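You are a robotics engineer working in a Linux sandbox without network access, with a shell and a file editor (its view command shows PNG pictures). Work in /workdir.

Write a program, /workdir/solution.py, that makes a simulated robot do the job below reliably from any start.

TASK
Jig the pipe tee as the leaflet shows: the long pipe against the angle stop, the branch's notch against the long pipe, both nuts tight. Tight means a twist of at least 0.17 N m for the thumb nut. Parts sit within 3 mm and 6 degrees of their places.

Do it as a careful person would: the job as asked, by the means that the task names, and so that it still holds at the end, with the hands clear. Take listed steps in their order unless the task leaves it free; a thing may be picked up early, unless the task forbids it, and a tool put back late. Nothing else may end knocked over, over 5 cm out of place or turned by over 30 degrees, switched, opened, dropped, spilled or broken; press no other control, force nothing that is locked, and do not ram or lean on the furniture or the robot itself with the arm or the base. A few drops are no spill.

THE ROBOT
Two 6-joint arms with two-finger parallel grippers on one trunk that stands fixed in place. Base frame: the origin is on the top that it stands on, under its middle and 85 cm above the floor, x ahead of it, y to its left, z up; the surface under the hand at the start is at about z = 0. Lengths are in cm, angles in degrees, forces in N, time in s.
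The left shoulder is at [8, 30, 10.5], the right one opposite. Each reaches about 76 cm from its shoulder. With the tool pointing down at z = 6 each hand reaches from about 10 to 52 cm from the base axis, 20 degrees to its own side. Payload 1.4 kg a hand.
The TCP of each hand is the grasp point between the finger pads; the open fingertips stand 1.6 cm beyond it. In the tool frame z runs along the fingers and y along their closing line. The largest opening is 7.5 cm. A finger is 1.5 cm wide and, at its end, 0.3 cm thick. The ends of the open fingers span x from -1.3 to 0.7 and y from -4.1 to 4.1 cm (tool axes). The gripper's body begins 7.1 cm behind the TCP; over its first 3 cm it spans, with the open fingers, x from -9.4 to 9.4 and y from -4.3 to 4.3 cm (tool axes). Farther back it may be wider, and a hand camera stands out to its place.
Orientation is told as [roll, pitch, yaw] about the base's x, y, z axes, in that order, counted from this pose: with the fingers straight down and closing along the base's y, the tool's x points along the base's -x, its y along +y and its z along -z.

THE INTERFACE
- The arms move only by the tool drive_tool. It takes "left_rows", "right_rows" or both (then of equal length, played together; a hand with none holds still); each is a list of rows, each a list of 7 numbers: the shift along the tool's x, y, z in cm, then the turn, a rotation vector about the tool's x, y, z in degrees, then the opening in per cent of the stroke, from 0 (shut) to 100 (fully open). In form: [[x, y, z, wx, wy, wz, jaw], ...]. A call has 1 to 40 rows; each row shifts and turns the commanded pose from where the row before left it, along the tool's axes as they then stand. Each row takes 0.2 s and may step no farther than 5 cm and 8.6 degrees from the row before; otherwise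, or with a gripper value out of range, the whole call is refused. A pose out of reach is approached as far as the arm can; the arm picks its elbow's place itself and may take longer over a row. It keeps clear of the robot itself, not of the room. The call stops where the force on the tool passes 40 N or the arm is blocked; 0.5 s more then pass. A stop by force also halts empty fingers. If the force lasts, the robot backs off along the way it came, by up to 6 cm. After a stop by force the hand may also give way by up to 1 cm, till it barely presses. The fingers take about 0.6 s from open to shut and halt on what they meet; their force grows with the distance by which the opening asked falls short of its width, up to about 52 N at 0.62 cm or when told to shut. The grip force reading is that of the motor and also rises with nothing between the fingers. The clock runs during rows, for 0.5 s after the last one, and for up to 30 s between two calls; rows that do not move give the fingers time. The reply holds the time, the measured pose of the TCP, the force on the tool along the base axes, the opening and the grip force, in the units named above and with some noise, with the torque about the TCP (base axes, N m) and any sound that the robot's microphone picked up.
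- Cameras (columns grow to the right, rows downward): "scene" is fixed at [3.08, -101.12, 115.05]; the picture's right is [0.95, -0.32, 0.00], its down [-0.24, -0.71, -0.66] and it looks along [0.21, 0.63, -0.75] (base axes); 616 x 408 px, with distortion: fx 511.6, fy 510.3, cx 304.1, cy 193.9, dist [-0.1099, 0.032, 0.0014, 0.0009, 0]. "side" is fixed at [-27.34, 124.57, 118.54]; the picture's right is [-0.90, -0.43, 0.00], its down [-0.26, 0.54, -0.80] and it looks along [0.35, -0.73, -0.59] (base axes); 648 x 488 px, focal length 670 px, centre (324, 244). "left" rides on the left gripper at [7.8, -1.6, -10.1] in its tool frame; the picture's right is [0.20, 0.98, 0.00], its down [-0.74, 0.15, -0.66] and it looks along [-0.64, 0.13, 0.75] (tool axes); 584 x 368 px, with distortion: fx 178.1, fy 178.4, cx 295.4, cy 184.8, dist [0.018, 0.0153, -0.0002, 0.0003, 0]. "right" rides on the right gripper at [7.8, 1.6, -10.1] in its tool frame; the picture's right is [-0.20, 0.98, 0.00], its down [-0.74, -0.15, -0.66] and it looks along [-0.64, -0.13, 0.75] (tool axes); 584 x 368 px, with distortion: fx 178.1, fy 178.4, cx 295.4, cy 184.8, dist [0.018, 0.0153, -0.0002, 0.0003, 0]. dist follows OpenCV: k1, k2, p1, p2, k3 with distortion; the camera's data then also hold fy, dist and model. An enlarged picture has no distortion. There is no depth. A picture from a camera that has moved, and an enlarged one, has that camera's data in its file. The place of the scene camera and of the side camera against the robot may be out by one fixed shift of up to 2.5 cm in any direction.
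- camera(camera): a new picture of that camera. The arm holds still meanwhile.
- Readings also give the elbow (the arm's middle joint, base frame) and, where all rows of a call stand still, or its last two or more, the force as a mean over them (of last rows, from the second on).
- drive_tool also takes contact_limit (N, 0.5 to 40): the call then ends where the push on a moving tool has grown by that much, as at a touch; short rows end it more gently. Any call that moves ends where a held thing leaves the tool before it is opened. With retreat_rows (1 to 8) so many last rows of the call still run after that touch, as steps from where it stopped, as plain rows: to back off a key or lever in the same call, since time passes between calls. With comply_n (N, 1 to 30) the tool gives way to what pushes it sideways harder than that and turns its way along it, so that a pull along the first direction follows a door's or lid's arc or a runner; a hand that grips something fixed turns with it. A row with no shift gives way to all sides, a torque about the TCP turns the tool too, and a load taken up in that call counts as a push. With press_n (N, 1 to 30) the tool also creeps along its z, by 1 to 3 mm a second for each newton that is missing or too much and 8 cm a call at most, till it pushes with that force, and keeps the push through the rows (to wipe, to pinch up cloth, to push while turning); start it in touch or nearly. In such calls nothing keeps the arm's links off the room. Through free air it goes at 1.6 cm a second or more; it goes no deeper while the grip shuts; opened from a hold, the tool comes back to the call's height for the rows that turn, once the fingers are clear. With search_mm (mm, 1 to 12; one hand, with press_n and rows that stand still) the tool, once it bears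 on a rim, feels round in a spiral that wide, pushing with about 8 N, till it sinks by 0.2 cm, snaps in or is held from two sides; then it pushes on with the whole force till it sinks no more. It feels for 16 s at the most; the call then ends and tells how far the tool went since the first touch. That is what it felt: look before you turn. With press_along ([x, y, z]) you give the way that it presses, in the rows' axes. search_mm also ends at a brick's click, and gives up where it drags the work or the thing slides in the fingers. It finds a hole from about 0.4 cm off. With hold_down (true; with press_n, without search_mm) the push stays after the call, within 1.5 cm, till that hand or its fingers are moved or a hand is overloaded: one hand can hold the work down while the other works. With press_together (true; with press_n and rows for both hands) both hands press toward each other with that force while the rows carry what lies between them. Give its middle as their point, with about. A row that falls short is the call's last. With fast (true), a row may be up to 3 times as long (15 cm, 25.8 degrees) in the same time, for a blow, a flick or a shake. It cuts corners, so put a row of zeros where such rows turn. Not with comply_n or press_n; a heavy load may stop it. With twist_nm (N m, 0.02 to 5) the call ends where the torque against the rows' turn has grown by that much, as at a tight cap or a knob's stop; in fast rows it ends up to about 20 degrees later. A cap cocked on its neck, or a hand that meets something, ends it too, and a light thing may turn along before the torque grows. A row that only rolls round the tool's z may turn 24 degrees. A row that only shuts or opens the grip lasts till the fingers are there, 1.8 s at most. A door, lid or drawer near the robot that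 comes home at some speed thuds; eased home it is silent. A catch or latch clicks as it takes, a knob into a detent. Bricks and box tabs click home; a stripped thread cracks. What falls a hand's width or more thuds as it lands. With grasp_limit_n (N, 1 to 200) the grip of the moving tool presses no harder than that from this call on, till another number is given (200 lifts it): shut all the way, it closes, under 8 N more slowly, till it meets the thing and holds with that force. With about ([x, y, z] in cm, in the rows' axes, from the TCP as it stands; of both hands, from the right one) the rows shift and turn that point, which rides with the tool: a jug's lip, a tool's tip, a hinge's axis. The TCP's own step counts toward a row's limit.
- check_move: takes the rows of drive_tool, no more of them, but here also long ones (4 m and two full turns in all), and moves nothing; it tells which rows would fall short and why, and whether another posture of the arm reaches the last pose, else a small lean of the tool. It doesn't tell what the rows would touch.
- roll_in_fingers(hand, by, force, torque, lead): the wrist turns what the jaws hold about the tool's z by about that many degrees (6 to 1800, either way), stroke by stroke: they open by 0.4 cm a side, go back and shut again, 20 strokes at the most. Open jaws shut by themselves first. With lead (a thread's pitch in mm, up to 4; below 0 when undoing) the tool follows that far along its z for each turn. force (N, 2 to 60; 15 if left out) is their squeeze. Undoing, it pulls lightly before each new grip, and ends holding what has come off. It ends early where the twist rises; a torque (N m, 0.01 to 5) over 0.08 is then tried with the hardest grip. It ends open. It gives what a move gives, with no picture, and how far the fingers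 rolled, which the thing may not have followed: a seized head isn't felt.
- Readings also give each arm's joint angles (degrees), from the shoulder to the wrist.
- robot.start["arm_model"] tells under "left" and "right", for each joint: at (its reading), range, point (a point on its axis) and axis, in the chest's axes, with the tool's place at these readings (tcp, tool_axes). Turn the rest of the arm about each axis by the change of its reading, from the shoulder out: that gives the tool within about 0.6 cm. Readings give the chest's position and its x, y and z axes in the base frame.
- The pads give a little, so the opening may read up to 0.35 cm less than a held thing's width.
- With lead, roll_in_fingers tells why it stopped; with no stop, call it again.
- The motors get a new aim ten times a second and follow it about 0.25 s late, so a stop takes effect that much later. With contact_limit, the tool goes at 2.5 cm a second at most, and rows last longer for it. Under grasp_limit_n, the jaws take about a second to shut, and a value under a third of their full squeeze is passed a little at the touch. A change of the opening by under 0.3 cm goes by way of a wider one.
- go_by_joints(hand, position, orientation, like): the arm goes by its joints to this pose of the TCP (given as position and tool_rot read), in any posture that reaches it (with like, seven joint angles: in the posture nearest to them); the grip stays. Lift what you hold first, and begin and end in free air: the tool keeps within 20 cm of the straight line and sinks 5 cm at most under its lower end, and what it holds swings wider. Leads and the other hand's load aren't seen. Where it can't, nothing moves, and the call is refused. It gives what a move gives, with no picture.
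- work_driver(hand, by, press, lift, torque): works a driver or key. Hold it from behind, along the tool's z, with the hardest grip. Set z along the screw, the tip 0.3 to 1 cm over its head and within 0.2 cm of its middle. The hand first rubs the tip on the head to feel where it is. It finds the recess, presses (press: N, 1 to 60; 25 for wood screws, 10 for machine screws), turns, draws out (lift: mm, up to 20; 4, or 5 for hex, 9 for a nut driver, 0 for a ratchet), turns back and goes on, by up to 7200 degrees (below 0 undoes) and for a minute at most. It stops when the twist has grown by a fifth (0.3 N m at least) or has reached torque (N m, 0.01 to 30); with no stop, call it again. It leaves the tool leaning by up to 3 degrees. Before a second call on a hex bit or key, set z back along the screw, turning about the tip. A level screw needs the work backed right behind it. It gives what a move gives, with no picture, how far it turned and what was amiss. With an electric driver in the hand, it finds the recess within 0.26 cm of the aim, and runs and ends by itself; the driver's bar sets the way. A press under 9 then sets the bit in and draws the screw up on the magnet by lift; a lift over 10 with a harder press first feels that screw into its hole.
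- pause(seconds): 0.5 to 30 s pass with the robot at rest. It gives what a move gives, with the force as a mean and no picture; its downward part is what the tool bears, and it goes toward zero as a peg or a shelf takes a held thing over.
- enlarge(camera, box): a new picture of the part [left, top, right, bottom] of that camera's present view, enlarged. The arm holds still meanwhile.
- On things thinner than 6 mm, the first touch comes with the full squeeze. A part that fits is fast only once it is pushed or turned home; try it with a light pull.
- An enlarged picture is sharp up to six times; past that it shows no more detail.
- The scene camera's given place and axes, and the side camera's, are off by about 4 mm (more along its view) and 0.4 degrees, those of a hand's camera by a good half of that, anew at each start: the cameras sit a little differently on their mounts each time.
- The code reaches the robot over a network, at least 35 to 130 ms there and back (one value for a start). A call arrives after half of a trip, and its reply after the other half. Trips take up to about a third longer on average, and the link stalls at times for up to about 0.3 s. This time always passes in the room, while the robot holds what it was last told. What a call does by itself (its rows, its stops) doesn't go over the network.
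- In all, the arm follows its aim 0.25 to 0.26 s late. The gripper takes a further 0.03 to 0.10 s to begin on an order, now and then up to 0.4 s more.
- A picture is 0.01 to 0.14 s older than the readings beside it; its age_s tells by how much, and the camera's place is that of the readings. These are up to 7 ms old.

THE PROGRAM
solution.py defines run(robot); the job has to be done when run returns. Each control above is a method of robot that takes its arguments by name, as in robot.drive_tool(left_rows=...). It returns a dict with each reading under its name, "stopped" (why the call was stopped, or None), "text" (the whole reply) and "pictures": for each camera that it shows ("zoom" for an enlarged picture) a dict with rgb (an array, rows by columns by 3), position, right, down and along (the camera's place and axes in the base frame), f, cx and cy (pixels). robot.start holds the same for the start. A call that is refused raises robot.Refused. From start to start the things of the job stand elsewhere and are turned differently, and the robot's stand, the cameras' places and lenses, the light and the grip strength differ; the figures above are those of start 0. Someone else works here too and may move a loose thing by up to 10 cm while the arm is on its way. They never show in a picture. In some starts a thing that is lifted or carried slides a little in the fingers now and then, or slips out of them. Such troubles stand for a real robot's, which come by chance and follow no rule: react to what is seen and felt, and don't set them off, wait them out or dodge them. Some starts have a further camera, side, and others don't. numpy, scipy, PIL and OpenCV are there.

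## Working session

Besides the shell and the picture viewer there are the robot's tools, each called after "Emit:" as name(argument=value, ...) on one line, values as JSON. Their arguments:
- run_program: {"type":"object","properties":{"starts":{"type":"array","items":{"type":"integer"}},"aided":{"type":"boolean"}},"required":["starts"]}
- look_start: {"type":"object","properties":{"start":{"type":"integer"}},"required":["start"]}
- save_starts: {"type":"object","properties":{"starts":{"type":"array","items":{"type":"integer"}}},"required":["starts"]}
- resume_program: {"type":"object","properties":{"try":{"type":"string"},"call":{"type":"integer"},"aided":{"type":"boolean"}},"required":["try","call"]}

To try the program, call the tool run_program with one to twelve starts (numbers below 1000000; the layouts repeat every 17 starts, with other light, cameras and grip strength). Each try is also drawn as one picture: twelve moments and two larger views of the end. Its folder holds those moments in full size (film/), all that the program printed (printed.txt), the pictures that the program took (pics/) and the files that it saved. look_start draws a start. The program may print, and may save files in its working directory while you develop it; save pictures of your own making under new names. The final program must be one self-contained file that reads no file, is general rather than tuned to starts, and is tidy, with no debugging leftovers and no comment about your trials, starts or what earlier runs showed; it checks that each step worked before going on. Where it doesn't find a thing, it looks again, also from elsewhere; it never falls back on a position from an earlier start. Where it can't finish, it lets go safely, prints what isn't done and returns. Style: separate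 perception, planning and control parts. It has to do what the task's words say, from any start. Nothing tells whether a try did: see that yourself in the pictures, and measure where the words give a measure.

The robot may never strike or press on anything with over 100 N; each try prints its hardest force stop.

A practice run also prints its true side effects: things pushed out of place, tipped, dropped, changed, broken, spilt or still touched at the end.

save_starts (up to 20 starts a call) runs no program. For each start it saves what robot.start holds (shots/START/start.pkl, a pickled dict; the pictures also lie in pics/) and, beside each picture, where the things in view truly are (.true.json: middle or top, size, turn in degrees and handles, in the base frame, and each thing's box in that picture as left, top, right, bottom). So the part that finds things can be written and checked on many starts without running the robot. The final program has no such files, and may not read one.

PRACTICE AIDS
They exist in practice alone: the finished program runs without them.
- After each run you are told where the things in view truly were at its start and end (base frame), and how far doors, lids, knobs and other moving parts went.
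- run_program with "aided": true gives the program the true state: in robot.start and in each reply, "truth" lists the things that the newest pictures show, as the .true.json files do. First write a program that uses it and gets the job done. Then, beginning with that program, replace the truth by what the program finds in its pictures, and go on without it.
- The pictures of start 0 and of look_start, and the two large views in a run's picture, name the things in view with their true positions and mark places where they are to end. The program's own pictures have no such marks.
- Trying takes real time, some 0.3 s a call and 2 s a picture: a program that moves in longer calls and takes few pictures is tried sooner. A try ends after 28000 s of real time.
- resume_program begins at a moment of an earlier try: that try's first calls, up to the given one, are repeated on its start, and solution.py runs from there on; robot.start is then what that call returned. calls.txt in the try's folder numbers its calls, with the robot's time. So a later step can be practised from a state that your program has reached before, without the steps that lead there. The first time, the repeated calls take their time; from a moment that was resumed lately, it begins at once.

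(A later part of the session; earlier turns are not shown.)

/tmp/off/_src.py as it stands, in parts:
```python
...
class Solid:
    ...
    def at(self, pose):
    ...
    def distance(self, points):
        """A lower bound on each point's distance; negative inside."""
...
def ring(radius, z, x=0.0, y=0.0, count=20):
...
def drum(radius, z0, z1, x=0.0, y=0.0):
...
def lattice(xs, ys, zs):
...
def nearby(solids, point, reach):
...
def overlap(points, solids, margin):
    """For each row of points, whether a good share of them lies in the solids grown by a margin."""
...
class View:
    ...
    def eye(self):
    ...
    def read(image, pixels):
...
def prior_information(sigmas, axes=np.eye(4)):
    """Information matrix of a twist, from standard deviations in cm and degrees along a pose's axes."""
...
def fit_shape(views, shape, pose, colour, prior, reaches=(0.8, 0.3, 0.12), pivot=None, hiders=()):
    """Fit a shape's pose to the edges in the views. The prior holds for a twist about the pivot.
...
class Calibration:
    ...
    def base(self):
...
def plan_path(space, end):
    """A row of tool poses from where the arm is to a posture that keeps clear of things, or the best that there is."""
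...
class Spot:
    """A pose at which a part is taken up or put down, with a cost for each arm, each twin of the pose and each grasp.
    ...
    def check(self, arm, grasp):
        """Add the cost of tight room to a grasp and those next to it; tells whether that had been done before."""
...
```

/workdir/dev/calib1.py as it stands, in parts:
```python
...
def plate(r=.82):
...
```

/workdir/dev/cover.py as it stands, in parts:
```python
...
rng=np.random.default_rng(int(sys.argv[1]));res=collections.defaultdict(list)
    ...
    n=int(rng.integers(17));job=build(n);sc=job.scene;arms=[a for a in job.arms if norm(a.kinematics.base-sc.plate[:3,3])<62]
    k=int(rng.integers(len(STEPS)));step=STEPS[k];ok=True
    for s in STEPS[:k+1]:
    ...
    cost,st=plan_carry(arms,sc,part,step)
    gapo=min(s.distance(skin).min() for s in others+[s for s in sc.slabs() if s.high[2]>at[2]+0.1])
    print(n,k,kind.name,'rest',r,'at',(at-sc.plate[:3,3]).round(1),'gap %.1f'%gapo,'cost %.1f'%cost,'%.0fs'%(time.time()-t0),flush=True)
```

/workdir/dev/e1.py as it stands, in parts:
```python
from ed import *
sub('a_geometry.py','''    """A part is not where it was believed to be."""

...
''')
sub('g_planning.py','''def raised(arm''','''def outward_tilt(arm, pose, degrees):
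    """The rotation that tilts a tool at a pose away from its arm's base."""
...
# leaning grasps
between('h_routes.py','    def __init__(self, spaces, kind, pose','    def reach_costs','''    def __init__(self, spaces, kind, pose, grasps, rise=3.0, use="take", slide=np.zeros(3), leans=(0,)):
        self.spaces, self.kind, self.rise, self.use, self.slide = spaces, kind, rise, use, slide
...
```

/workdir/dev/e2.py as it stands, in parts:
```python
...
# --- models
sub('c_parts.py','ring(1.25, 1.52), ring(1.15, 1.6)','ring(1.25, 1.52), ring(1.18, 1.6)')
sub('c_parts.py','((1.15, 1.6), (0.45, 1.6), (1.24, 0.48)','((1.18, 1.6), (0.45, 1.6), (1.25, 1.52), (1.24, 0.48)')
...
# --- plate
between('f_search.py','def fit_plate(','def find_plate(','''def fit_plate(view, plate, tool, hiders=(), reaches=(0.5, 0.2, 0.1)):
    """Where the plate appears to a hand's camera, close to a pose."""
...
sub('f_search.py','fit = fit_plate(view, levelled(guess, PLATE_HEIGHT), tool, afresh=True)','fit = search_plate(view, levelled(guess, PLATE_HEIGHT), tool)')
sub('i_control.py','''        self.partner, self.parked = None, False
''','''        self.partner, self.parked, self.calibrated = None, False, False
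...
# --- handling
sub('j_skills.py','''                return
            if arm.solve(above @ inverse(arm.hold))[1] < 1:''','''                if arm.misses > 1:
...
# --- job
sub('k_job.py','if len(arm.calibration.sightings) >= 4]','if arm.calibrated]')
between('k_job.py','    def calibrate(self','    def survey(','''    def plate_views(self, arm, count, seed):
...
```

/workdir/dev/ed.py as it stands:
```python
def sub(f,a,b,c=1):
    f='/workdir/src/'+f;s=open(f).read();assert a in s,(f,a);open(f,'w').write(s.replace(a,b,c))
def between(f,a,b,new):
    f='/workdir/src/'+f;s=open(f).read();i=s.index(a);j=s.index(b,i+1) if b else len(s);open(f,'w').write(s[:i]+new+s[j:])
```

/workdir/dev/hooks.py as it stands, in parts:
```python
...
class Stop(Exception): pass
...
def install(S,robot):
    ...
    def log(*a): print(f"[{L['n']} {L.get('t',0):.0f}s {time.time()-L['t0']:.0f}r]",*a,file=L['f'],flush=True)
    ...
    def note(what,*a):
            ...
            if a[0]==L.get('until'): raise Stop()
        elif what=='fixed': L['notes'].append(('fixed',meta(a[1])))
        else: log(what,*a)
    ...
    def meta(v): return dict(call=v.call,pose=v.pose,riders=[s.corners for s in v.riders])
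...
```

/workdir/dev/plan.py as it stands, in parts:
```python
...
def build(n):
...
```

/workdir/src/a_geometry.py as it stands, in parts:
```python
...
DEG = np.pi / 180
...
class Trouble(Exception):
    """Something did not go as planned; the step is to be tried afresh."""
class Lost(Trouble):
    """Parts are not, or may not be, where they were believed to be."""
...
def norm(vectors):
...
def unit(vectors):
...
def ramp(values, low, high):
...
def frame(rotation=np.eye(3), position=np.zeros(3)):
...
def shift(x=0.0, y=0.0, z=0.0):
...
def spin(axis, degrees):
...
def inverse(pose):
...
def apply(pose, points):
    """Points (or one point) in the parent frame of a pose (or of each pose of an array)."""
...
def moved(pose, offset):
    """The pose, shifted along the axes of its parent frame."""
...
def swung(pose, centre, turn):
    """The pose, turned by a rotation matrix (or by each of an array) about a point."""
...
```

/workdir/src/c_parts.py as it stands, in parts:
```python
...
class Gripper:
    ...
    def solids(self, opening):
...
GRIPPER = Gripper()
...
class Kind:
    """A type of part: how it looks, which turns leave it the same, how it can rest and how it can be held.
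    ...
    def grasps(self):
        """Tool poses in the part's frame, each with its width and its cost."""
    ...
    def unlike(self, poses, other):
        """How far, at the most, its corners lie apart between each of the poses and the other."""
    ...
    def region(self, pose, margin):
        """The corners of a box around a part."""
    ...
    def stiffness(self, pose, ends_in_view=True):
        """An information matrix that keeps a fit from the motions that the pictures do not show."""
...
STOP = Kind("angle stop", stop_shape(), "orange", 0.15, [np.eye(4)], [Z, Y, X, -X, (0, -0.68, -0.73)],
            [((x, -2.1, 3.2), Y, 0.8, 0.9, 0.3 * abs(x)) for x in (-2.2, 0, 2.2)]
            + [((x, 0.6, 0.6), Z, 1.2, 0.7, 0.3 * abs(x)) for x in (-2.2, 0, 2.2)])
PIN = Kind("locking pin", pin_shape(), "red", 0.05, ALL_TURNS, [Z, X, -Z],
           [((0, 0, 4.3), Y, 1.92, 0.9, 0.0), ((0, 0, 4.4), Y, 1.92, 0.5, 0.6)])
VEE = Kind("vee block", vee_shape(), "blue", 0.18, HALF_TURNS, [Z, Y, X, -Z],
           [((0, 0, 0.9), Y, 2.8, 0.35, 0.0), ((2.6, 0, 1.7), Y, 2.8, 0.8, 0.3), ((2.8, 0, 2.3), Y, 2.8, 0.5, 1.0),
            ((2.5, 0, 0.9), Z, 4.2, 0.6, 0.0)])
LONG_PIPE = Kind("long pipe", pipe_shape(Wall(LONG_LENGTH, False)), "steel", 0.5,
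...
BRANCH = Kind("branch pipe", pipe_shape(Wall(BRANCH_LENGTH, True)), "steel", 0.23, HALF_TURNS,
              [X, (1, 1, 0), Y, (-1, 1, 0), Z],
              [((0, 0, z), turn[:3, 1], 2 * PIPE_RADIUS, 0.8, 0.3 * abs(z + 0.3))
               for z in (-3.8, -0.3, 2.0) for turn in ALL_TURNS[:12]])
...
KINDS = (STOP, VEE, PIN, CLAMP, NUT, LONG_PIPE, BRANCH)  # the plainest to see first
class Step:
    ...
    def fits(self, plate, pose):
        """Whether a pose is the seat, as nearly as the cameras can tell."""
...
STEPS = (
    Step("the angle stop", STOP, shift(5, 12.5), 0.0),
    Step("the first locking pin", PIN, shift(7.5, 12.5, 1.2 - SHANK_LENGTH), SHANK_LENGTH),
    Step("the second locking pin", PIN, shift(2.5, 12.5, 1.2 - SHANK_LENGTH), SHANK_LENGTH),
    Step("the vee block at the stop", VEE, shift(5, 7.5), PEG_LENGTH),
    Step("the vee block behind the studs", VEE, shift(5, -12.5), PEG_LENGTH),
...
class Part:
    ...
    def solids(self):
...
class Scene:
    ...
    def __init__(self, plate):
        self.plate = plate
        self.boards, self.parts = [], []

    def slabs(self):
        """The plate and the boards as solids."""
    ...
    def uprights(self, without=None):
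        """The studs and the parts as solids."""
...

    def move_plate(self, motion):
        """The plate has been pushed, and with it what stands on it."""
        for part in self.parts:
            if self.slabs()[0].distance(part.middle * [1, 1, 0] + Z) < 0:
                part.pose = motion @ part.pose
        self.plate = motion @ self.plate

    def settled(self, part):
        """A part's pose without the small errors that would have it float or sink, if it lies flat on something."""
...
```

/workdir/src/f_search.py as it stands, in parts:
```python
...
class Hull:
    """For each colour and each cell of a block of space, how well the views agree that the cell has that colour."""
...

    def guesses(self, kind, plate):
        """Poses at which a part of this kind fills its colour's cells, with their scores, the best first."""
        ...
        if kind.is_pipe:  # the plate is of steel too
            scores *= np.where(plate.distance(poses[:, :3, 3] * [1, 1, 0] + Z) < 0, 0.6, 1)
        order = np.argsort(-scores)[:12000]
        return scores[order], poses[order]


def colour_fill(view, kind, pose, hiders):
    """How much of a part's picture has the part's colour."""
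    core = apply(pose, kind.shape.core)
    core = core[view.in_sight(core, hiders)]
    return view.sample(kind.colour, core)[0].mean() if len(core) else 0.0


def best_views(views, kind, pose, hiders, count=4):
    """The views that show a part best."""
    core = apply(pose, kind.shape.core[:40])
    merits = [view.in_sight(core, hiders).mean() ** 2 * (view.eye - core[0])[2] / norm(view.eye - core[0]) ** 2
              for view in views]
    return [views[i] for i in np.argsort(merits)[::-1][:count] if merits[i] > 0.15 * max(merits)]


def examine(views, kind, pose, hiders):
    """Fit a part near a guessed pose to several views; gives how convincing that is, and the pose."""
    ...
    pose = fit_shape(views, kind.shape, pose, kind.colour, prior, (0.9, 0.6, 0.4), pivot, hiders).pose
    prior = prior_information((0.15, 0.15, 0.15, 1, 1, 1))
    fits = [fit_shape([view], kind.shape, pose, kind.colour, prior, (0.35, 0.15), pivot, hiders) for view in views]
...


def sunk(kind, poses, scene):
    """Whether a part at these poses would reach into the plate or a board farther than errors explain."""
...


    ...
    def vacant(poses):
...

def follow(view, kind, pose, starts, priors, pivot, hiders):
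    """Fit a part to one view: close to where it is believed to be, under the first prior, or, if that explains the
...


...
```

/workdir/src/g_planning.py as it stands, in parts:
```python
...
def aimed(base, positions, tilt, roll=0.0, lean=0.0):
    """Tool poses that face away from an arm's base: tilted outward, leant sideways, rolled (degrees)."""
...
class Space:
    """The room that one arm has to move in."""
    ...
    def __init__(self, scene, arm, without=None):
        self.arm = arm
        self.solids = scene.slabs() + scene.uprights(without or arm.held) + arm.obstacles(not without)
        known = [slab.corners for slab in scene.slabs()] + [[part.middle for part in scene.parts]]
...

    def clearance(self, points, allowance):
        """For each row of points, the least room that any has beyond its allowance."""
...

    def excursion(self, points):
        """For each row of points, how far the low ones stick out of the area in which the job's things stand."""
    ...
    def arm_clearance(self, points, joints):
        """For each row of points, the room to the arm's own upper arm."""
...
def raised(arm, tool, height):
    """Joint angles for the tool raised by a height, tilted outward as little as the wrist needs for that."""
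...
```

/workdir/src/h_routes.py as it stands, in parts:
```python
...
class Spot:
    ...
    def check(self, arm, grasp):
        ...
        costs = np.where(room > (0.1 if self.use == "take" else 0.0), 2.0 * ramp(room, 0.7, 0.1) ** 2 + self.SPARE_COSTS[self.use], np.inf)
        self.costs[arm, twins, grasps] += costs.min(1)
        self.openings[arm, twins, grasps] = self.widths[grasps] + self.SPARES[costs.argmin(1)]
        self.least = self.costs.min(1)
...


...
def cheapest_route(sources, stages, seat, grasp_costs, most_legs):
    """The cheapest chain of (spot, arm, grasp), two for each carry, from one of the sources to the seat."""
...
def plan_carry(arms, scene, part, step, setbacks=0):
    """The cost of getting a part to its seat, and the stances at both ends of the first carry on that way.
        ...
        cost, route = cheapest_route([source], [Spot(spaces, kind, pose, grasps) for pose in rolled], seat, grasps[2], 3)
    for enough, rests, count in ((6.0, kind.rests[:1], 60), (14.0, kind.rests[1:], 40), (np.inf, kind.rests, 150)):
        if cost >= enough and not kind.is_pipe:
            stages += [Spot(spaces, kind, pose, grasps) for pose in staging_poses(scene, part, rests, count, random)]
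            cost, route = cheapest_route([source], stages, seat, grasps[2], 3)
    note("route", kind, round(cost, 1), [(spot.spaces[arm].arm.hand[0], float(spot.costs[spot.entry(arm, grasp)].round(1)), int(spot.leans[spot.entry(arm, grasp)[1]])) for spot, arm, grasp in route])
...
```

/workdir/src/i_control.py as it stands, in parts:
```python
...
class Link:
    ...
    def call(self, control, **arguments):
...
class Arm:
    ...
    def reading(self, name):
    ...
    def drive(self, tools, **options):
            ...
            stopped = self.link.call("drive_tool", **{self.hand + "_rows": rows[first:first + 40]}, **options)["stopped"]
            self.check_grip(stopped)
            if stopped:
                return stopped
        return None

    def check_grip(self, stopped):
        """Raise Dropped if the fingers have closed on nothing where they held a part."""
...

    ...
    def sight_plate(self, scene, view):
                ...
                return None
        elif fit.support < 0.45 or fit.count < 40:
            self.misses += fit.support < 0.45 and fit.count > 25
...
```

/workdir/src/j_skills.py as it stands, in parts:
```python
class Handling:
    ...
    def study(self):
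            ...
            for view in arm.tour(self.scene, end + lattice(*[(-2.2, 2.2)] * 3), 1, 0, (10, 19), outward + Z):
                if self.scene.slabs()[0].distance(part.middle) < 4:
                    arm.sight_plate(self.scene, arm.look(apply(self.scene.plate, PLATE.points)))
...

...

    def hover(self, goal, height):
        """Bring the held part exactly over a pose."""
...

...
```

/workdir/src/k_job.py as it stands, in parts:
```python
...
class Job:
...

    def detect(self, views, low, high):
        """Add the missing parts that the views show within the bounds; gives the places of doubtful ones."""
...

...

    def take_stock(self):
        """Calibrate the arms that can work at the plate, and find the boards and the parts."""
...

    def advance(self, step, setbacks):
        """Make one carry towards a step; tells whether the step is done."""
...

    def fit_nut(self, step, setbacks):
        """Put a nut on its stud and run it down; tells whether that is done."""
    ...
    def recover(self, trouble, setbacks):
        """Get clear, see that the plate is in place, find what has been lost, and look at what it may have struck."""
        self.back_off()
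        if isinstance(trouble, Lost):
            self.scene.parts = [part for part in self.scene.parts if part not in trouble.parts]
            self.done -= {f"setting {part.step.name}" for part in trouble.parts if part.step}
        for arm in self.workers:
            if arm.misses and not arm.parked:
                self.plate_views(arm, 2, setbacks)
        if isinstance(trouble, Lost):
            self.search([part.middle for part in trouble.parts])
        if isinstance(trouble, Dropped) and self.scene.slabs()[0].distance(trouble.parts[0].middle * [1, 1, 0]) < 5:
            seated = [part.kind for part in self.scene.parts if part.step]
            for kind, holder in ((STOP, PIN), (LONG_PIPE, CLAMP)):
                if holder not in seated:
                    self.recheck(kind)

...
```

```bash
cd /workdir/dev; cp -r ../src /tmp/src_027; cat > e3.py <<'E'
from ed import *
# ---- parts
sub('c_parts.py','''            + [((x, 0.6, 0.6), Z, 1.2, 0.7, 0.3 * abs(x)) for x in (-2.2, 0, 2.2)])''',
'''            + [((x, 0.6, 0.6), Z, 1.2, 0.7, 0.3 * abs(x)) for x in (-2.2, 0, 2.2)]
            + [((x, -2.1, 2.9), Y, 0.8, 0.3, 2.0) for x in (-3.1, 3.1)])''')
sub('c_parts.py','''((2.5, 0, 0.9), Z, 4.2, 0.6, 0.0)])''','''((2.5, 0, 0.9), Z, 4.2, 0.6, 0.0), ((0, 0.9, 1.1), Z, 2.35, 0.2, 2.5)])''')
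sub('c_parts.py','''    def move_plate(self, motion):
        """The plate has been pushed, and with it what stands on it."""
        for part in self.parts:
            if self.slabs()[0].distance(part.middle * [1, 1, 0] + Z) < 0:
                part.pose = motion @ part.pose
''','''    def over_plate(self, points, margin=0.0):
        return np.all(np.abs(apply(inverse(self.plate), points)[..., :2]) < np.add((10, 15), margin), -1)

    def move_plate(self, motion):
        """The plate has been pushed, and with it what stands on it."""
        for part in self.parts:
            if self.over_plate(part.middle):
                part.pose = motion @ part.pose
''')
sub('c_parts.py','''        self.boards, self.parts = [], []
''','''        self.boards, self.parts = [], []
        self.furniture = []  # solids where a hand has met something outside the work area
''')
# ---- search
sub('f_search.py','def guesses(self, kind, plate):','def guesses(self, kind, scene):')
sub('f_search.py','np.where(plate.distance(poses[:, :3, 3] * [1, 1, 0] + Z) < 0, 0.6, 1)','np.where(scene.over_plate(poses[:, :3, 3]), 0.6, 1)')
sub('f_search.py','''        return scores[order], poses[order]
''','''        return scores[order], poses[order]

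    def tumbled(self, kind, pose):
        """Poses in any attitude near a pose at which a part fills its colour's cells, the best first."""
        random, (_, points, weights) = np.random.default_rng(0), kind.shape.probes
        poses = np.r_[[pose] * 6, swung(pose, apply(pose, kind.middle), Rotation.random(24, random).as_matrix())]
        for spread in np.geomspace(1.0, 0.15, 12):
            offsets, turns = random.normal(0, spread, (2, len(poses) * 40, 3))
            turns = Rotation.from_rotvec(turns / norm(points - kind.middle).max()).as_matrix()
            changes = frame(turns, kind.middle + 0.6 * offsets - turns @ kind.middle).reshape(len(poses), -1, 4, 4)
            changes[:, 0] = np.eye(4)
            tried = poses[:, None] @ changes
            cells = np.moveaxis((apply(tried, points) - self.origin) / self.CELL, -1, 0)
            scores = ndimage.map_coordinates(self.shares[kind.colour], cells, order=1) @ weights
            poses = tried[np.arange(len(poses)), scores.argmax(1)]
        return poses[np.argsort(-scores.max(1))]
''')
between('f_search.py','def examine(','    prior = prior_information((0.15,','''def examine(views, kind, pose, hiders, tilt=4.0):
    """Fit a part near a guessed pose, whose tilt may be off by so many degrees, to several views; gives how convincing
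    that is, and the pose."""
    if not views:
        return 0.0, pose
    pivot = apply(pose, kind.middle)
    prior = prior_information((0.6, 0.6, 0.4, tilt, tilt, 8)) + kind.stiffness(pose)
    pose = fit_shape(views, kind.shape, pose, kind.colour, prior, (0.9, 0.6, 0.4), pivot, hiders).pose
''')
between('f_search.py','def sunk(','def follow(','''def vacant(kind, poses, scene):
    """Whether a part could be at these poses, as far as errors explain, without reaching into other things."""
    corners = apply(poses, np.concatenate([solid.corners for solid in kind.shape.painted]))
    middles, bottoms, core = apply(poses, kind.middle), corners[..., 2].min(-1), apply(poses, kind.shape.core[:30])
    sunk = [(slab.distance(middles * [1, 1, 0] + 0.5 * Z) < -0.45) & (corners[..., 2].max(-1) < slab.high[2] + 4.7)
            & (bottoms < slab.high[2] - 0.7) & overlap(corners, [slab], -0.3) for slab in scene.slabs()]
    taken = [solid for part in scene.parts for solid in part.solids()]
    return (bottoms > -0.8) & ~np.any(sunk, 0) & ~overlap(core, scene.slabs(), -0.4) & ~overlap(core, taken, 0.4)


def best_fit(views, kind, groups, scene, tilt=4.0):
    """Fit a part from the first few distinct poses of each group; gives the highest merit and its pose."""
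    hiders = nearby(scene.slabs() + scene.uprights(), apply(groups[0][0], kind.middle), 16)
    views, tried = best_views(views, kind, groups[0][0], hiders), []
    for rivals in groups:
        for _ in range(3):
            if len(rivals):
                merit, pose = examine(views, kind, rivals[0], hiders, tilt)
                tried.append((merit * vacant(kind, pose, scene), pose))
                rivals = rivals[np.minimum(kind.unlike(rivals, rivals[0]), kind.unlike(rivals, pose)) > 1.3]
    return max(tried, key=lambda item: item[0])


def find_parts(views, hull, kind, count, scene, fallen):
    """Up to so many parts of a kind that the scene does not hold yet, and (merit, place) for each doubtful one.
    Parts that have fallen may lean on something."""
    scores, poses = hull.guesses(kind, scene)
    middles, left, found, doubtful, scene = apply(poses, kind.middle), scores > 0.06, [], [], copy.copy(scene)
    for _ in range(count + 3):
        left[left] = vacant(kind, poses[left], scene)
        if not left.any() or sum(merit > 0.6 for merit, _ in found) >= count:
            break
        first = np.argmax(left)
        near = norm(middles - middles[first]) < 2.5
        good = left & near & (scores > 0.7 * scores[first])
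        groups = [good & (poses[:, 2, :3] @ rest[2, :3] > 0.999) for rest in kind.rests]
        merit, pose = best_fit(views, kind, [poses[group] for group in groups if group.any()] or [poses[good]], scene)
        if fallen and merit < 0.6 and scores[first] > 0.2:
            leaning = hull.tumbled(kind, poses[first])
            rival, other = best_fit(views, kind, [np.r_[[pose], leaning[::2]], leaning[1::2]], scene, 12.0)
            note("leaning", kind, "%.2f %.2f" % (merit, rival), other[2, :3])
            merit, pose = (rival - 0.03, other) if rival > merit + 0.05 else (merit, pose)
        note("guess", kind, "%.2f %.2f" % (scores[first], merit), apply(pose, kind.middle), pose[2, :3])
        if merit > kind.convincing + 0.15:
            found.append((merit, Part(kind, pose)))
            scene.parts = scene.parts + [found[-1][1]]
        elif merit + scores[first] / 2 > kind.convincing + 0.15:
            doubtful.append((merit + scores[first] / 2, middles[first]))
        left &= ~near
    return [part for _, part in sorted(found, key=lambda item: -item[0])[:count]], doubtful


''')
sub('f_search.py','''    sunk = [(slab.distance(middles * [1, 1, 0] + 0.5 * Z) < -0.45) & (corners[..., 2].max(-1) < slab.high[2] + 4.7)
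            & (bottoms < slab.high[2] - 0.7) & overlap(corners, [slab], -0.3) for slab in scene.slabs()]
''','''    flat = np.max([poses[..., 2, :3] @ rest[2, :3] for rest in kind.rests], 0) > 0.99
    sunk = [(slab.distance(middles * [1, 1, 0] + 0.5 * Z) < -0.45) & (bottoms < slab.high[2] - 0.7) & flat
            for slab in scene.slabs()]
''')
# ---- planning
between('g_planning.py','        self.solids = scene.slabs()','    def clearance(','''        self.solids = scene.slabs() + scene.uprights(without or arm.held) + scene.furniture + arm.obstacles(not without)
        known = [slab.corners for slab in scene.slabs()] + [[part.middle for part in scene.parts if part is not without]]
        known += [ring(12, 0, *one.calibration.base[:2]) for one in (arm, arm.partner)]
        self.bounds = ConvexHull(np.concatenate([points for points in known if len(points)])[:, :2]).equations

''')
sub('h_routes.py','''        self.costs[arm, twins, grasps] += costs.min(1)
''','''        outside = space.excursion(apply(tools, GRIPPER.points(GRIPPER.STROKE)))
        self.costs[arm, twins, grasps] += costs.min(1) + 5.0 * ramp(outside, space.BORDER, 16.0)
''')
sub('h_routes.py','''    for enough, rests, count in ((6.0, kind.rests[:1], 60), (14.0, kind.rests[1:], 40), (np.inf, kind.rests, 150)):''',
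'''    for enough, rests, count, legs in ((6.0, kind.rests[:1], 60, 3), (14.0, kind.rests[1:], 40, 3), (np.inf, kind.rests, 100, 4)):''')
sub('h_routes.py','''            cost, route = cheapest_route([source], stages, seat, grasps[2], 3)''','''            cost, route = cheapest_route([source], stages, seat, grasps[2], legs)''')
open('/workdir/src/h_routes.py','a').write('''

def useful_pushes(space, scene, part, random):
    """Level shifts that would take a part to where the hands have more room or better reach, the best first."""
    skin = apply(scene.settled(part), part.kind.shape.skin[::2])
    floor, slabs = skin[:, 2].min(), scene.slabs()
    walls = scene.uprights(part) + [slab for slab in slabs if slab.high[2] > floor + 0.5]
    edges = np.concatenate([pose[:3, :2].T for pose in [scene.plate, *scene.boards]])
    lengths = np.arange(25.0)
    pushes = np.r_[ring(1, 0, count=24), edges, -edges][:, None] * lengths[:, None]
    ends = part.middle + pushes
    room = np.min([wall.distance(skin + pushes[..., None, :]).min(-1) for wall in walls], 0)
    ground = np.max([slab.high[2] * (slab.distance(ends * [1, 1, 0] + (slab.high[2] - 1.4) * Z) < -1.3) for slab in slabs], 0)
    stretch = np.min([norm((ends - arm.calibration.base)[..., :2]) for arm in (space.arm, space.arm.partner) if arm.calibrated], 0)
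    merits = (np.minimum(room, 3.5) - 2.0 * (ground < floor - 0.6) - 0.3 * np.maximum(np.abs(stretch - 32) - 15, 0)
              - 0.2 * np.maximum(space.excursion(ends[..., None, :]) - 3, 0) - 0.04 * lengths)
    merits[~np.logical_and.accumulate(room > min(room[0, 0], 0) - 0.25, 1)] = -np.inf
    merits[:, 1:3] = -np.inf
    gains = merits.max(1) - merits[:, 0]
    order = np.argsort(-gains * random.uniform(0.6, 1, len(gains)))
    return [pushes[way, np.argmax(merits[way])] for way in order if gains[way] > 0.3]


def plan_shove(arms, scene, part, seed):
    """An arm, a pose with its shut fingertips behind a part that cannot be taken up, and the push from there."""
    random, spaces = np.random.default_rng(seed), [Space(scene, arm, part) for arm in arms]
    pose, hand, size = scene.settled(part), GRIPPER.points(0.0), 1500
    skin, middle = apply(pose, part.kind.shape.skin), apply(pose, part.kind.middle)
    for push in useful_pushes(spaces[0], scene, part, random):
        way, options = unit(push), []
        for space in spaces:
            play = random.uniform(0.8, 2.5, size)
            tips = np.r_[middle[:2], skin[:, 2].min() + 0.9] - np.outer(((middle - skin) @ way).max() + play, way)
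            angles = random.uniform((-20, -150, -25), (75, 150, 25), (size, 3)).T
            tools = aimed(space.arm.calibration.base, tips, *angles) @ shift(z=-GRIPPER.END)
            strokes = np.outer(play - 0.6 + min(norm(push), 12.0), way)
            path = np.stack([tools @ shift(z=-4), tools @ shift(z=-1.5), tools]
                            + [moved(tools, share * strokes) for share in np.linspace(0.125, 1, 8)], 1)
            joints, margins = space.arm.solve(path)
            for i in np.nonzero(margins.min(1) > 3)[0][:150]:
                points = apply(path[i], hand)
                room = min(space.clearance(points, GRIPPER.allowance).min(), space.arm_clearance(points, joints[i]).min(),
                           min(solid.at(pose).distance(points[:3]).min() for solid in part.kind.shape.solids) - 0.15)
                if room > 0.15:
                    outside = ramp(space.excursion(points).max(), space.BORDER, 16.0)
                    options.append((min(room, 0.5) - 0.5 * outside - 0.05 * play[i], space.arm, tools[i], strokes[i]))
        if options:
            return max(options, key=lambda option: option[0])[1:]
    return None
''')
# ---- control
sub('i_control.py','''            self.check_grip(stopped)
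            if stopped:
''','''            self.check_grip(stopped)
            if stopped and "passed its limit" in stopped:
                raise Bumped(self.hand, self.contact_point())
            if stopped:
''')
sub('i_control.py','''    def check_grip(self, stopped):''','''    def contact_point(self):
        """The point of the hand, or of what it holds, that best explains the force and the torque on it."""
        points = apply(self.tool, self.outline()[0])
        moments = np.cross(points - self.tool[:3, 3], self.reading("contact_force")) / 100
        return points[np.argmin(norm(moments - self.reading("moment")))]

    def check_grip(self, stopped):''')
sub('a_geometry.py','''

# ====''','''

class Bumped(Trouble):
    def __init__(self, hand, point):
        super().__init__(f"the {hand} hand has met something")
        self.point = point


# ====''')
sub('i_control.py','''        elif fit.support < 0.45 or fit.count < 40:''','''        elif fit.support < (0.45 if norm(error[3:5]) < 1.5 * DEG else 0.62) or fit.count < 40:''')
# ---- skills
sub('j_skills.py','''                if self.scene.slabs()[0].distance(part.middle) < 4:''','''                if self.scene.over_plate(part.middle, 4):''')
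sub('j_skills.py','''    def hover(self, goal, height):''','''    def shove(self, tool, stroke):
        """Push the part along with the shut fingertips, from a pose behind it."""
        arm, back = self.arm, -tool[:3, 2]
        arm.visit(self.scene, raised(arm, moved(tool, 4 * back), 3))
        arm.open(0.05)
        arm.alight(moved(tool, 3.2 * back), back, 0.15)
        if arm.feel(tool, 7) < 0.5:
            arm.feel(moved(tool, stroke), 12)
            self.part.pose = moved(self.part.pose, (arm.tool - tool)[:3, 3] * [1, 1, 0])
        arm.line(moved(arm.tool, 4 * back - 0.5 * unit(stroke)), 0.6)

    def hover(self, goal, height):''')
# ---- job
between('k_job.py','    def detect(','    def take_stock(','''    def detect(self, views, low, high, fallen=False):
        """Add the missing parts that the views show within the bounds; gives the places of doubtful ones."""
        kinds = [kind for kind in KINDS if self.missing(kind)]
        note("detect", views, low, high, kinds)
        hull = Hull(views, low, high, {kind.colour for kind in kinds}, self.scene.slabs())
        doubtful = []
        for kind in kinds:
            parts, places = find_parts(views, hull, kind, self.missing(kind), self.scene, fallen)
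            self.scene.parts += parts
            doubtful += sorted(places, key=lambda item: -item[0])[:self.missing(kind)]
        note("parts", [(part.kind.name[:4], part.middle.round(1)) for part in self.scene.parts if part.kind in kinds])
        return [place for _, place in doubtful]

    def search(self, places, seed=0):
        """Look around these places, then all over the work area and beyond it, until no part is missing.
        Wherever something doubtful shows, take a closer look."""
        corners = np.concatenate([slab.corners for slab in self.scene.slabs()])
        low, high = corners.min(0), corners.max(0)
        start = places[0] if places else self.scene.plate[:3, 3]
        patches = lattice([low[0] + 1, high[0] - 4, high[0] + 14], np.linspace(low[1], high[1], 5), [0])
        patches = sorted(patches, key=lambda patch: norm(patch - start) + 30 * (patch[0] > high[0]))
        seen = []
        for centre in list(places) + patches:
            for reach in (12.0, 4.0):
                if not any(map(self.missing, KINDS)):
                    return
                views = self.survey(centre, 4, reach, seed + len(seen))
                doubtful = self.detect(views, centre - reach - 9, centre + reach + 9, True) if views else []
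                doubtful = [place for place in doubtful if all(norm(place - other) > 3 for other in seen)]
                if not doubtful:
                    break
                centre = doubtful[0]
                seen += [centre] * (reach > 4)

''')
between('k_job.py','    def advance(','    def fit_nut(','''    def candidates(self, kind):
        """The loose parts of a kind, the nearest first. Those on the plate, where they are in the way, come alone."""
        parts = [part for part in self.scene.parts if part.kind is kind and not part.step]
        parts = [part for part in parts if self.scene.over_plate(part.middle, 1.0)] or parts
        return sorted(parts, key=lambda part: norm(part.middle - self.scene.plate[:3, 3]))

    def dislodge(self, parts, step, setbacks):
        """No hand can take these parts: push one to a better place, or else doubt what has been seen of them."""
        if setbacks:
            part = parts[setbacks % len(parts)]
            Handling(self.nearest_worker(part), self.scene, part).inspect()
            plan = plan_shove(self.workers, self.scene, part, setbacks)
            note("shove", plan and (plan[0].hand, plan[1][:3, 3], plan[1][:3, 2], plan[2]))
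            if plan:
                Handling(plan[0], self.scene, part).shove(*plan[1:])
                raise Lost(part, how="had to be pushed to a better place")
        places = np.array([apply(self.scene.plate, step.seat[:3, 3])] + [part.middle for part in parts])
        near = [part for part in self.scene.parts if not part.step and norm(places - part.middle).min() < 14]
        raise Lost(*parts, *(part for part in near if part not in parts), how="seems to be out of reach")

    def advance(self, step, setbacks):
        """Make one carry towards a step; tells whether the step is done."""
        if self.seated(step):
            return True
        holder = next((arm for arm in self.arms if arm.held), None)
        if holder and holder.held.kind is not step.kind:
            self.let_go(holder)
            return False
        parts = [holder.held] if holder else self.candidates(step.kind)
        if not parts:
            self.search([], setbacks)
            raise Trouble(f"no {step.kind.name} was in sight")
        if step.kind.is_pipe and not holder:
            Handling(self.nearest_worker(parts[0]), self.scene, parts[0]).study()
        for part in parts:
            if not holder and step.fits(self.scene.plate, part.pose):
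                part.pose, part.step = self.scene.plate @ step.seat, step
                return True
        cost, stances, part = np.inf, [], None
        for candidate in parts:
            plan = (*plan_carry(self.workers, self.scene, candidate, step, setbacks), candidate)
            cost, stances, part = plan if plan[0] < cost else (cost, stances, part)
            if cost < 8.0 and not setbacks:
                break
        if not stances:
            if not holder:
                self.dislodge(parts, step, setbacks)
            self.let_go(holder)
            raise Trouble(f"the hands cannot get the {step.kind.name} to its place")
        handling = Handling(stances[0].arm, self.scene, part)
        if not holder:
            handling.take(stances[0])
        handling.put(stances[1], step)
        return part.step is step

''')
between('k_job.py','        self.back_off()\n        if isinstance(trouble, Lost):','            seated = [part.kind','''        if isinstance(trouble, Lost):
            self.scene.parts = [part for part in self.scene.parts if part not in trouble.parts]
            self.done -= {f"setting {part.step.name}" for part in trouble.parts if part.step}
        if isinstance(trouble, Bumped) and Space(self.scene, self.arms[0]).excursion(trouble.point[None]) > 3:
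            self.scene.furniture.append(drum(4, 0, max(trouble.point[2], 1), *trouble.point[:2]))
        self.back_off()
        for arm in self.workers:
            if arm.misses and not arm.parked:
                self.plate_views(arm, 2, setbacks)
        if isinstance(trouble, Lost):
            self.search([part.middle for part in trouble.parts], setbacks)
        if isinstance(trouble, Dropped) and self.scene.over_plate(trouble.parts[0].middle, 5):
''')
E
python e3.py; cd ..; python - <<'E'
import re
s=open('dev/hooks.py').read()
s=s.replace("        elif what=='fixed':","""        elif what=='detect':
            views,low,high,kinds=a;sc=L['job'].scene
            L['notes'].append(('detect',dict(call=-views[-1].call),[meta(v) for v in views],low,high,[k.name for k in kinds],sc.plate,sc.boards,[(p.kind.name,p.pose) for p in sc.parts]))
            for k in kinds:
                tr=[t for t in L.get('truth',[]) if t['name'].endswith(k.name)]
                if tr and len(kinds)<4: log('   truly',k,[(S.apply(sc.plate@S.shift(-32.5,-L['y0'],-3),np.array(t['centre'])).round(1).tolist(),t['yaw'],t['tilt']) for t in tr])
        elif what=='fixed':""")
open('dev/hooks.py','w').write(s)
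E
cd dev; cat > t.py <<'E'
from plan import *
for k in (STOP,VEE): print(k,[ (w,int((k.grasps[1]==w).sum())) for w in np.unique(k.grasps[1])],np.unique(k.grasps[2],return_counts=True))
job=build(13);sc=job.scene
for a in job.arms: a.calibrated=True
for s in STEPS[:3]:
    p=[p for p in sc.parts if p.kind is s.kind and not p.step][0];p.pose,p.step=sc.plate@s.seat,s
part=[p for p in sc.parts if p.kind is VEE][0]
R=spin(Z,176)@spin(X,90);part.pose=moved(R,np.array([33.8,18.4,1.39])-apply(R,VEE.middle))
t=time.time();print(plan_carry(job.arms,sc,part,STEPS[3])[0],time.time()-t)
t=time.time();p=plan_shove(job.arms,sc,part,1);print(p and (p[0].hand,p[1],p[2]),time.time()-t)
E
python t.py
```

```text
angle stop [(np.float64(0.8), 250), (np.float64(1.2), 148)] (array([0.  , 0.66, 2.  ]), array([ 92, 198, 108]))
vee block [(np.float64(2.35), 14), (np.float64(2.8), 288), (np.float64(4.2), 96)] (array([0. , 0.3, 1. , 2.5]), array([192,  96,  96,  14]))
18.017383691734004 3.92545747756958
('left', array([[-0.34, -0.93,  0.16, 27.64],
       [-0.94,  0.34, -0.01, 18.41],
       [-0.05, -0.15, -0.99,  2.48],
       [ 0.  ,  0.  ,  0.  ,  1.  ]]), array([13.61,  0.  ,  0.  ])) 1.3393266201019287
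```

```bash
cd /workdir/dev; python - <<'E'
s=open('cover.py').read()
s=s.replace("    k=int(rng.integers(len(STEPS)))","    for a in arms: a.calibrated=True\n    k=int(rng.choice([0,0,1,2,3,4,5,8,9,10,9,10]))")
s=s.replace("    gapo=min(","""    if rng.random()<2 and np.isfinite(cost) and cost<14: print('.',end='',flush=True);continue
    how=''
    for sb in (1,2,3):
        if np.isfinite(cost): break
        p=plan_shove(arms,sc,part,sb)
        if not p: how+=' noshove';break
        how+=' shove%s'%p[2][:2].round(0);part.pose=moved(part.pose,p[2]-0.6*unit(p[2]));cost,st=plan_carry(arms,sc,part,step)
    gapo=min(""").replace("'cost %.1f'%cost,","'cost %.1f'%cost,how,")
open('cover.py','w').write(s)
E
(timeout 500 python cover.py 11 200 > /tmp/c1.txt 2>&1 &) ; timeout 500 python cover.py 12 200 > /tmp/c2.txt 2>&1; cat /tmp/c1.txt /tmp/c2.txt | cut -c1-170
```

```text
...2 1 locking pin rest 2 at [4.1 5.6 0. ] gap 3.4 cost 16.1  41s
..15 9 thumb nut rest 0 at [ 2.7 -2.3  0. ] gap 0.6 cost inf  noshove 29s
..8 10 thumb nut rest 0 at [ 0.6 -5.9  0. ] gap 0.8 cost inf  noshove 30s
..15 3 vee block rest 3 at [4.3 4.5 0. ] gap 1.6 cost 14.2  5s
13 10 thumb nut rest 0 at [ 8.7 -9.8  0. ] gap 0.1 cost inf  noshove 37s
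7 9 thumb nut rest 1 at [ 8.3 -9.2  0. ] gap 0.2 cost inf  noshove 32s
.....9 2 locking pin rest 2 at [2.4 7.7 0. ] gap 1.2 cost 15.9  44s
....14 10 thumb nut rest 1 at [10.  -8.2  0. ] gap 0.9 cost 25.8  84s
.....11 1 locking pin rest 2 at [-12.1  17.5  -3. ] gap 1.5 cost 16.1  47s
...7 3 vee block rest 3 at [2.2 5.5 0. ] gap 1.6 cost 14.2  5s
.5 10 thumb nut rest 2 at [ 9.3 -9.   0. ] gap 0.8 cost inf  noshove 51s
...0 0 angle stop rest 4 at [ 9.8 13.4  0. ] gap 0.6 cost inf  shove[-12.  -5.] noshove 14s
....5 9 thumb nut rest 0 at [ 4.  -6.6  0. ] gap 0.1 cost inf  noshove 25s
14 10 thumb nut rest 2 at [ 8.3 -9.6  0. ] gap 0.3 cost inf  noshove 39s
4 2 locking pin rest 2 at [ 8.4 16.6 -3. ] gap 0.5 cost 17.7  38s
......2 9 thumb nut rest 1 at [3.2 3.9 0. ] gap 0.6 cost inf  noshove 29s
5 0 angle stop rest 4 at [-16.   39.8  -3. ] gap 0.3 cost inf  shove[-6. -8.] noshove 11s
2 10 thumb nut rest 1 at [ 6.3 19.1 -0.9] gap 2.8 cost 14.9  57s
....5 8 bridge clamp rest 3 at [-15.3 -25.5  -3. ] gap 0.1 cost 16.0  3s
...14 10 thumb nut rest 1 at [-4.  25.8 -0.9] gap 4.9 cost 14.9  72s
..8 10 thumb nut rest 1 at [16.  -5.7 -3. ] gap 4.8 cost 18.9  82s
.
```

```bash
cd /workdir/dev; cat > t.py <<'E'
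from plan import *
job=build(13);sc=job.scene
for a in job.arms: a.calibrated=True
print(np.degrees(job.arms[0].kinematics.limits))
part=[p for p in sc.parts if p.kind is STOP][0]
import _all
for grips in ([((x, -2.1, 2.9), Y, 0.8, 0.3, 2.0) for x in (-3.1, 3.1)],
   [((x, -2.1, z), Y, 0.8, 0.3, 2.0) for x in (-3.2, 3.2) for z in (2.4,3.2)],
   [((x, -0.2, 0.6), Z, 1.2, 0.3, 2.0) for x in (-3.2, 3.2)],
   [((x, -1.9, 0.6), unit(np.array([0,0.68,0.73])), 1.5, 0.3, 2.0) for x in (-3.2, 3.2)],
   ):
  K=Kind("t", STOP.shape, "orange", 0.15, [np.eye(4)], [Z],grips)
  try: g=K.grasps
  except Exception as e: print('none');continue
  if not g: print('none');continue
  for yaw in range(0,360,60):
    pose=moved(spin(Z,yaw),[30,5,3])@STOP.rests[4];part.pose=pose
    sp=Spot([Space(sc,a,part) for a in job.arms],STOP,pose,g,leans=(0,8,-8,16,-16,24,-24))
    n0=np.isfinite(sp.costs).sum()
    for a in (0,1):
        for i in range(len(g[1])):
            while np.isfinite(sp.least[a,i]) and not sp.check(a,i): pass
    print(yaw,n0,np.isfinite(sp.least).sum(),sp.least.min().round(1),end=' | ')
  print(len(g[1]))
E
python t.py
```

```text
[[-148.   88.]
 [ -88.  118.]
 [   2.  175.]
 [ -88.   88.]
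 [   2.  178.]
 [-118.  118.]]
0 59 2 4.5 | 60 3 0 inf | 120 13 0 inf | 180 48 1 4.1 | 240 56 0 inf | 300 51 0 inf | 108
0 96 2 7.1 | 60 3 0 inf | 120 23 0 inf | 180 75 1 6.7 | 240 83 0 inf | 300 82 0 inf | 204
0 40 1 4.6 | 60 54 1 7.6 | 120 50 0 inf | 180 56 1 3.9 | 240 0 0 inf | 300 4 0 inf | 104
none
```

```bash
cd /workdir/dev; cat > e4.py <<'E'
from ed import *
sub('c_parts.py','''            + [((x, -2.1, 2.9), Y, 0.8, 0.3, 2.0) for x in (-3.1, 3.1)])''','''            + [((x, -2.1, 2.9), Y, 0.8, 0.3, 2.0) for x in (-3.1, 3.1)]
            + [((x, -0.2, 0.6), Z, 1.2, 0.3, 2.0) for x in (-3.1, 3.1)])''')
sub('h_routes.py','''    merits[:, 1:3] = -np.inf
    gains = merits.max(1) - merits[:, 0]
    order = np.argsort(-gains * random.uniform(0.6, 1, len(gains)))
    return [pushes[way, np.argmax(merits[way])] for way in order if gains[way] > 0.3]''','''    gains = merits[:, 3:].max(1) - merits[:, 0]
    order = np.argsort(random.uniform(0, 0.6, len(gains)) - gains)
    return [pushes[way, 3 + np.argmax(merits[way, 3:])] for way in order if gains[way] > -0.3]''')
sub('h_routes.py','''        way, options = unit(push), []
        for space in spaces:
            play = random.uniform(0.8, 2.5, size)
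            tips = np.r_[middle[:2], skin[:, 2].min() + 0.9] - np.outer(((middle - skin) @ way).max() + play, way)
''','''        way, across, options = unit(push), np.cross(Z, unit(push)), []
        aside = random.uniform(-1, 1) * max(np.ptp(skin @ across) / 2 - 2.0, 0) * across  # which also turns a wide part
        for space in spaces:
            play = random.uniform(0.8, 2.5, size)
            tips = np.r_[middle[:2], skin[:, 2].min() + 0.9] + aside - np.outer(((middle - skin) @ way).max() + play, way)
''')
E
python e4.py; cat > x.py <<'E'
import random as _r
if start in (87,89):
    L['until']='setting the branch'
    if start==89: job.done|={f"setting {s.name}" for s in STEPS[:5]+STEPS[6:7]}
    try: job.work()
    except Exception as e: log('stopped',repr(e))
    part=[p for p in job.scene.parts if p.kind is BRANCH][0];arm=job.nearest_worker(part)
    for i in range(12):
        for _ in range(3 if i<6 else 5): job.link.call('pause',seconds=30)
        Handling(arm,job.scene,part).study()
        for v in arm.tour(job.scene,BRANCH.region(part.pose,0.5),1,0,(10,19),-part.pose[:3,2]+0.5*Z):
            log('CREEP',[(t['centre'],t['foot_top_z'],t.get('box')) for t in L['truth'] if 'branch' in t['name']])
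else:
    rng=_r.Random(start);dropped=collections.Counter();travel0=Arm.travel
    def travel(self,scene,joints):
        if self.held and dropped[L.get('task')]<1 and rng.random()<0.6:
            dropped[L.get('task')]+=1
            path=plan_path(Space(scene,self),joints)[1:];k=max(1,int(len(path)*rng.choice([rng.random(),rng.random()**2])))
            self.drive(path[:k]);log('DROPPING',self.held.kind,self.tool[:3,3])
            self.open(self.reading('opening')+0.7);self.still(3);self.jaw=0.0;self.still(1);self.still(3);self.check_grip(None)
        travel0(self,scene,joints)
    Arm.travel=travel
    note0=S.note
    def note(what,*a):
        if what=='step': L['task']=a[0]
        note0(what,*a)
    S.note=note
    Job.fit_nut=Job.advance
    job.done|={"tightening the second nut","tightening the first nut"}
    for _ in range(3):
        try: log('UNDONE',job.work());break
        except RuntimeError:
            log('SKIPPING',L['task']);job.done.add(L['task']);L['troubles']=0
            if 'stop' in L['task'] and 'vee' not in L['task']: job.done|={f"setting {s.name}" for s in STEPS[1:3]}
            elif 'pin' not in L['task'] and 'nut' not in L['task']: break
    job.withdraw()
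E
echo '{"script":"/workdir/dev/x.py","troubles":6}' > cfg.json; cd ..; python - <<'E'
import sys;sys.path[:0]=['dev']
from lib import *
print('ok')
E
python -m pyflakes dev/_all.py 2>&1 | head
```

```text
ok
python3.13: No module named pyflakes
```

```bash
cd /workdir; cat dev/cfg.json; head -3 dev/x.py; grep -c "plan_shove\|Bumped" src/*.py; ls runs | tail -3; cmp solution.py dev/wrap.py && echo wrapper
```

```text
{"script":"/workdir/dev/x.py","troubles":6}
import random as _r
if start in (87,89):
    L['until']='setting the branch'
src/a_geometry.py:1
src/b_shapes.py:0
src/c_parts.py:0
src/d_vision.py:0
src/e_calibration.py:0
src/f_search.py:0
src/g_planning.py:0
src/h_routes.py:1
src/i_control.py:1
src/j_skills.py:0
src/k_job.py:2
027_start82
027_start83
027_start85
wrapper
```

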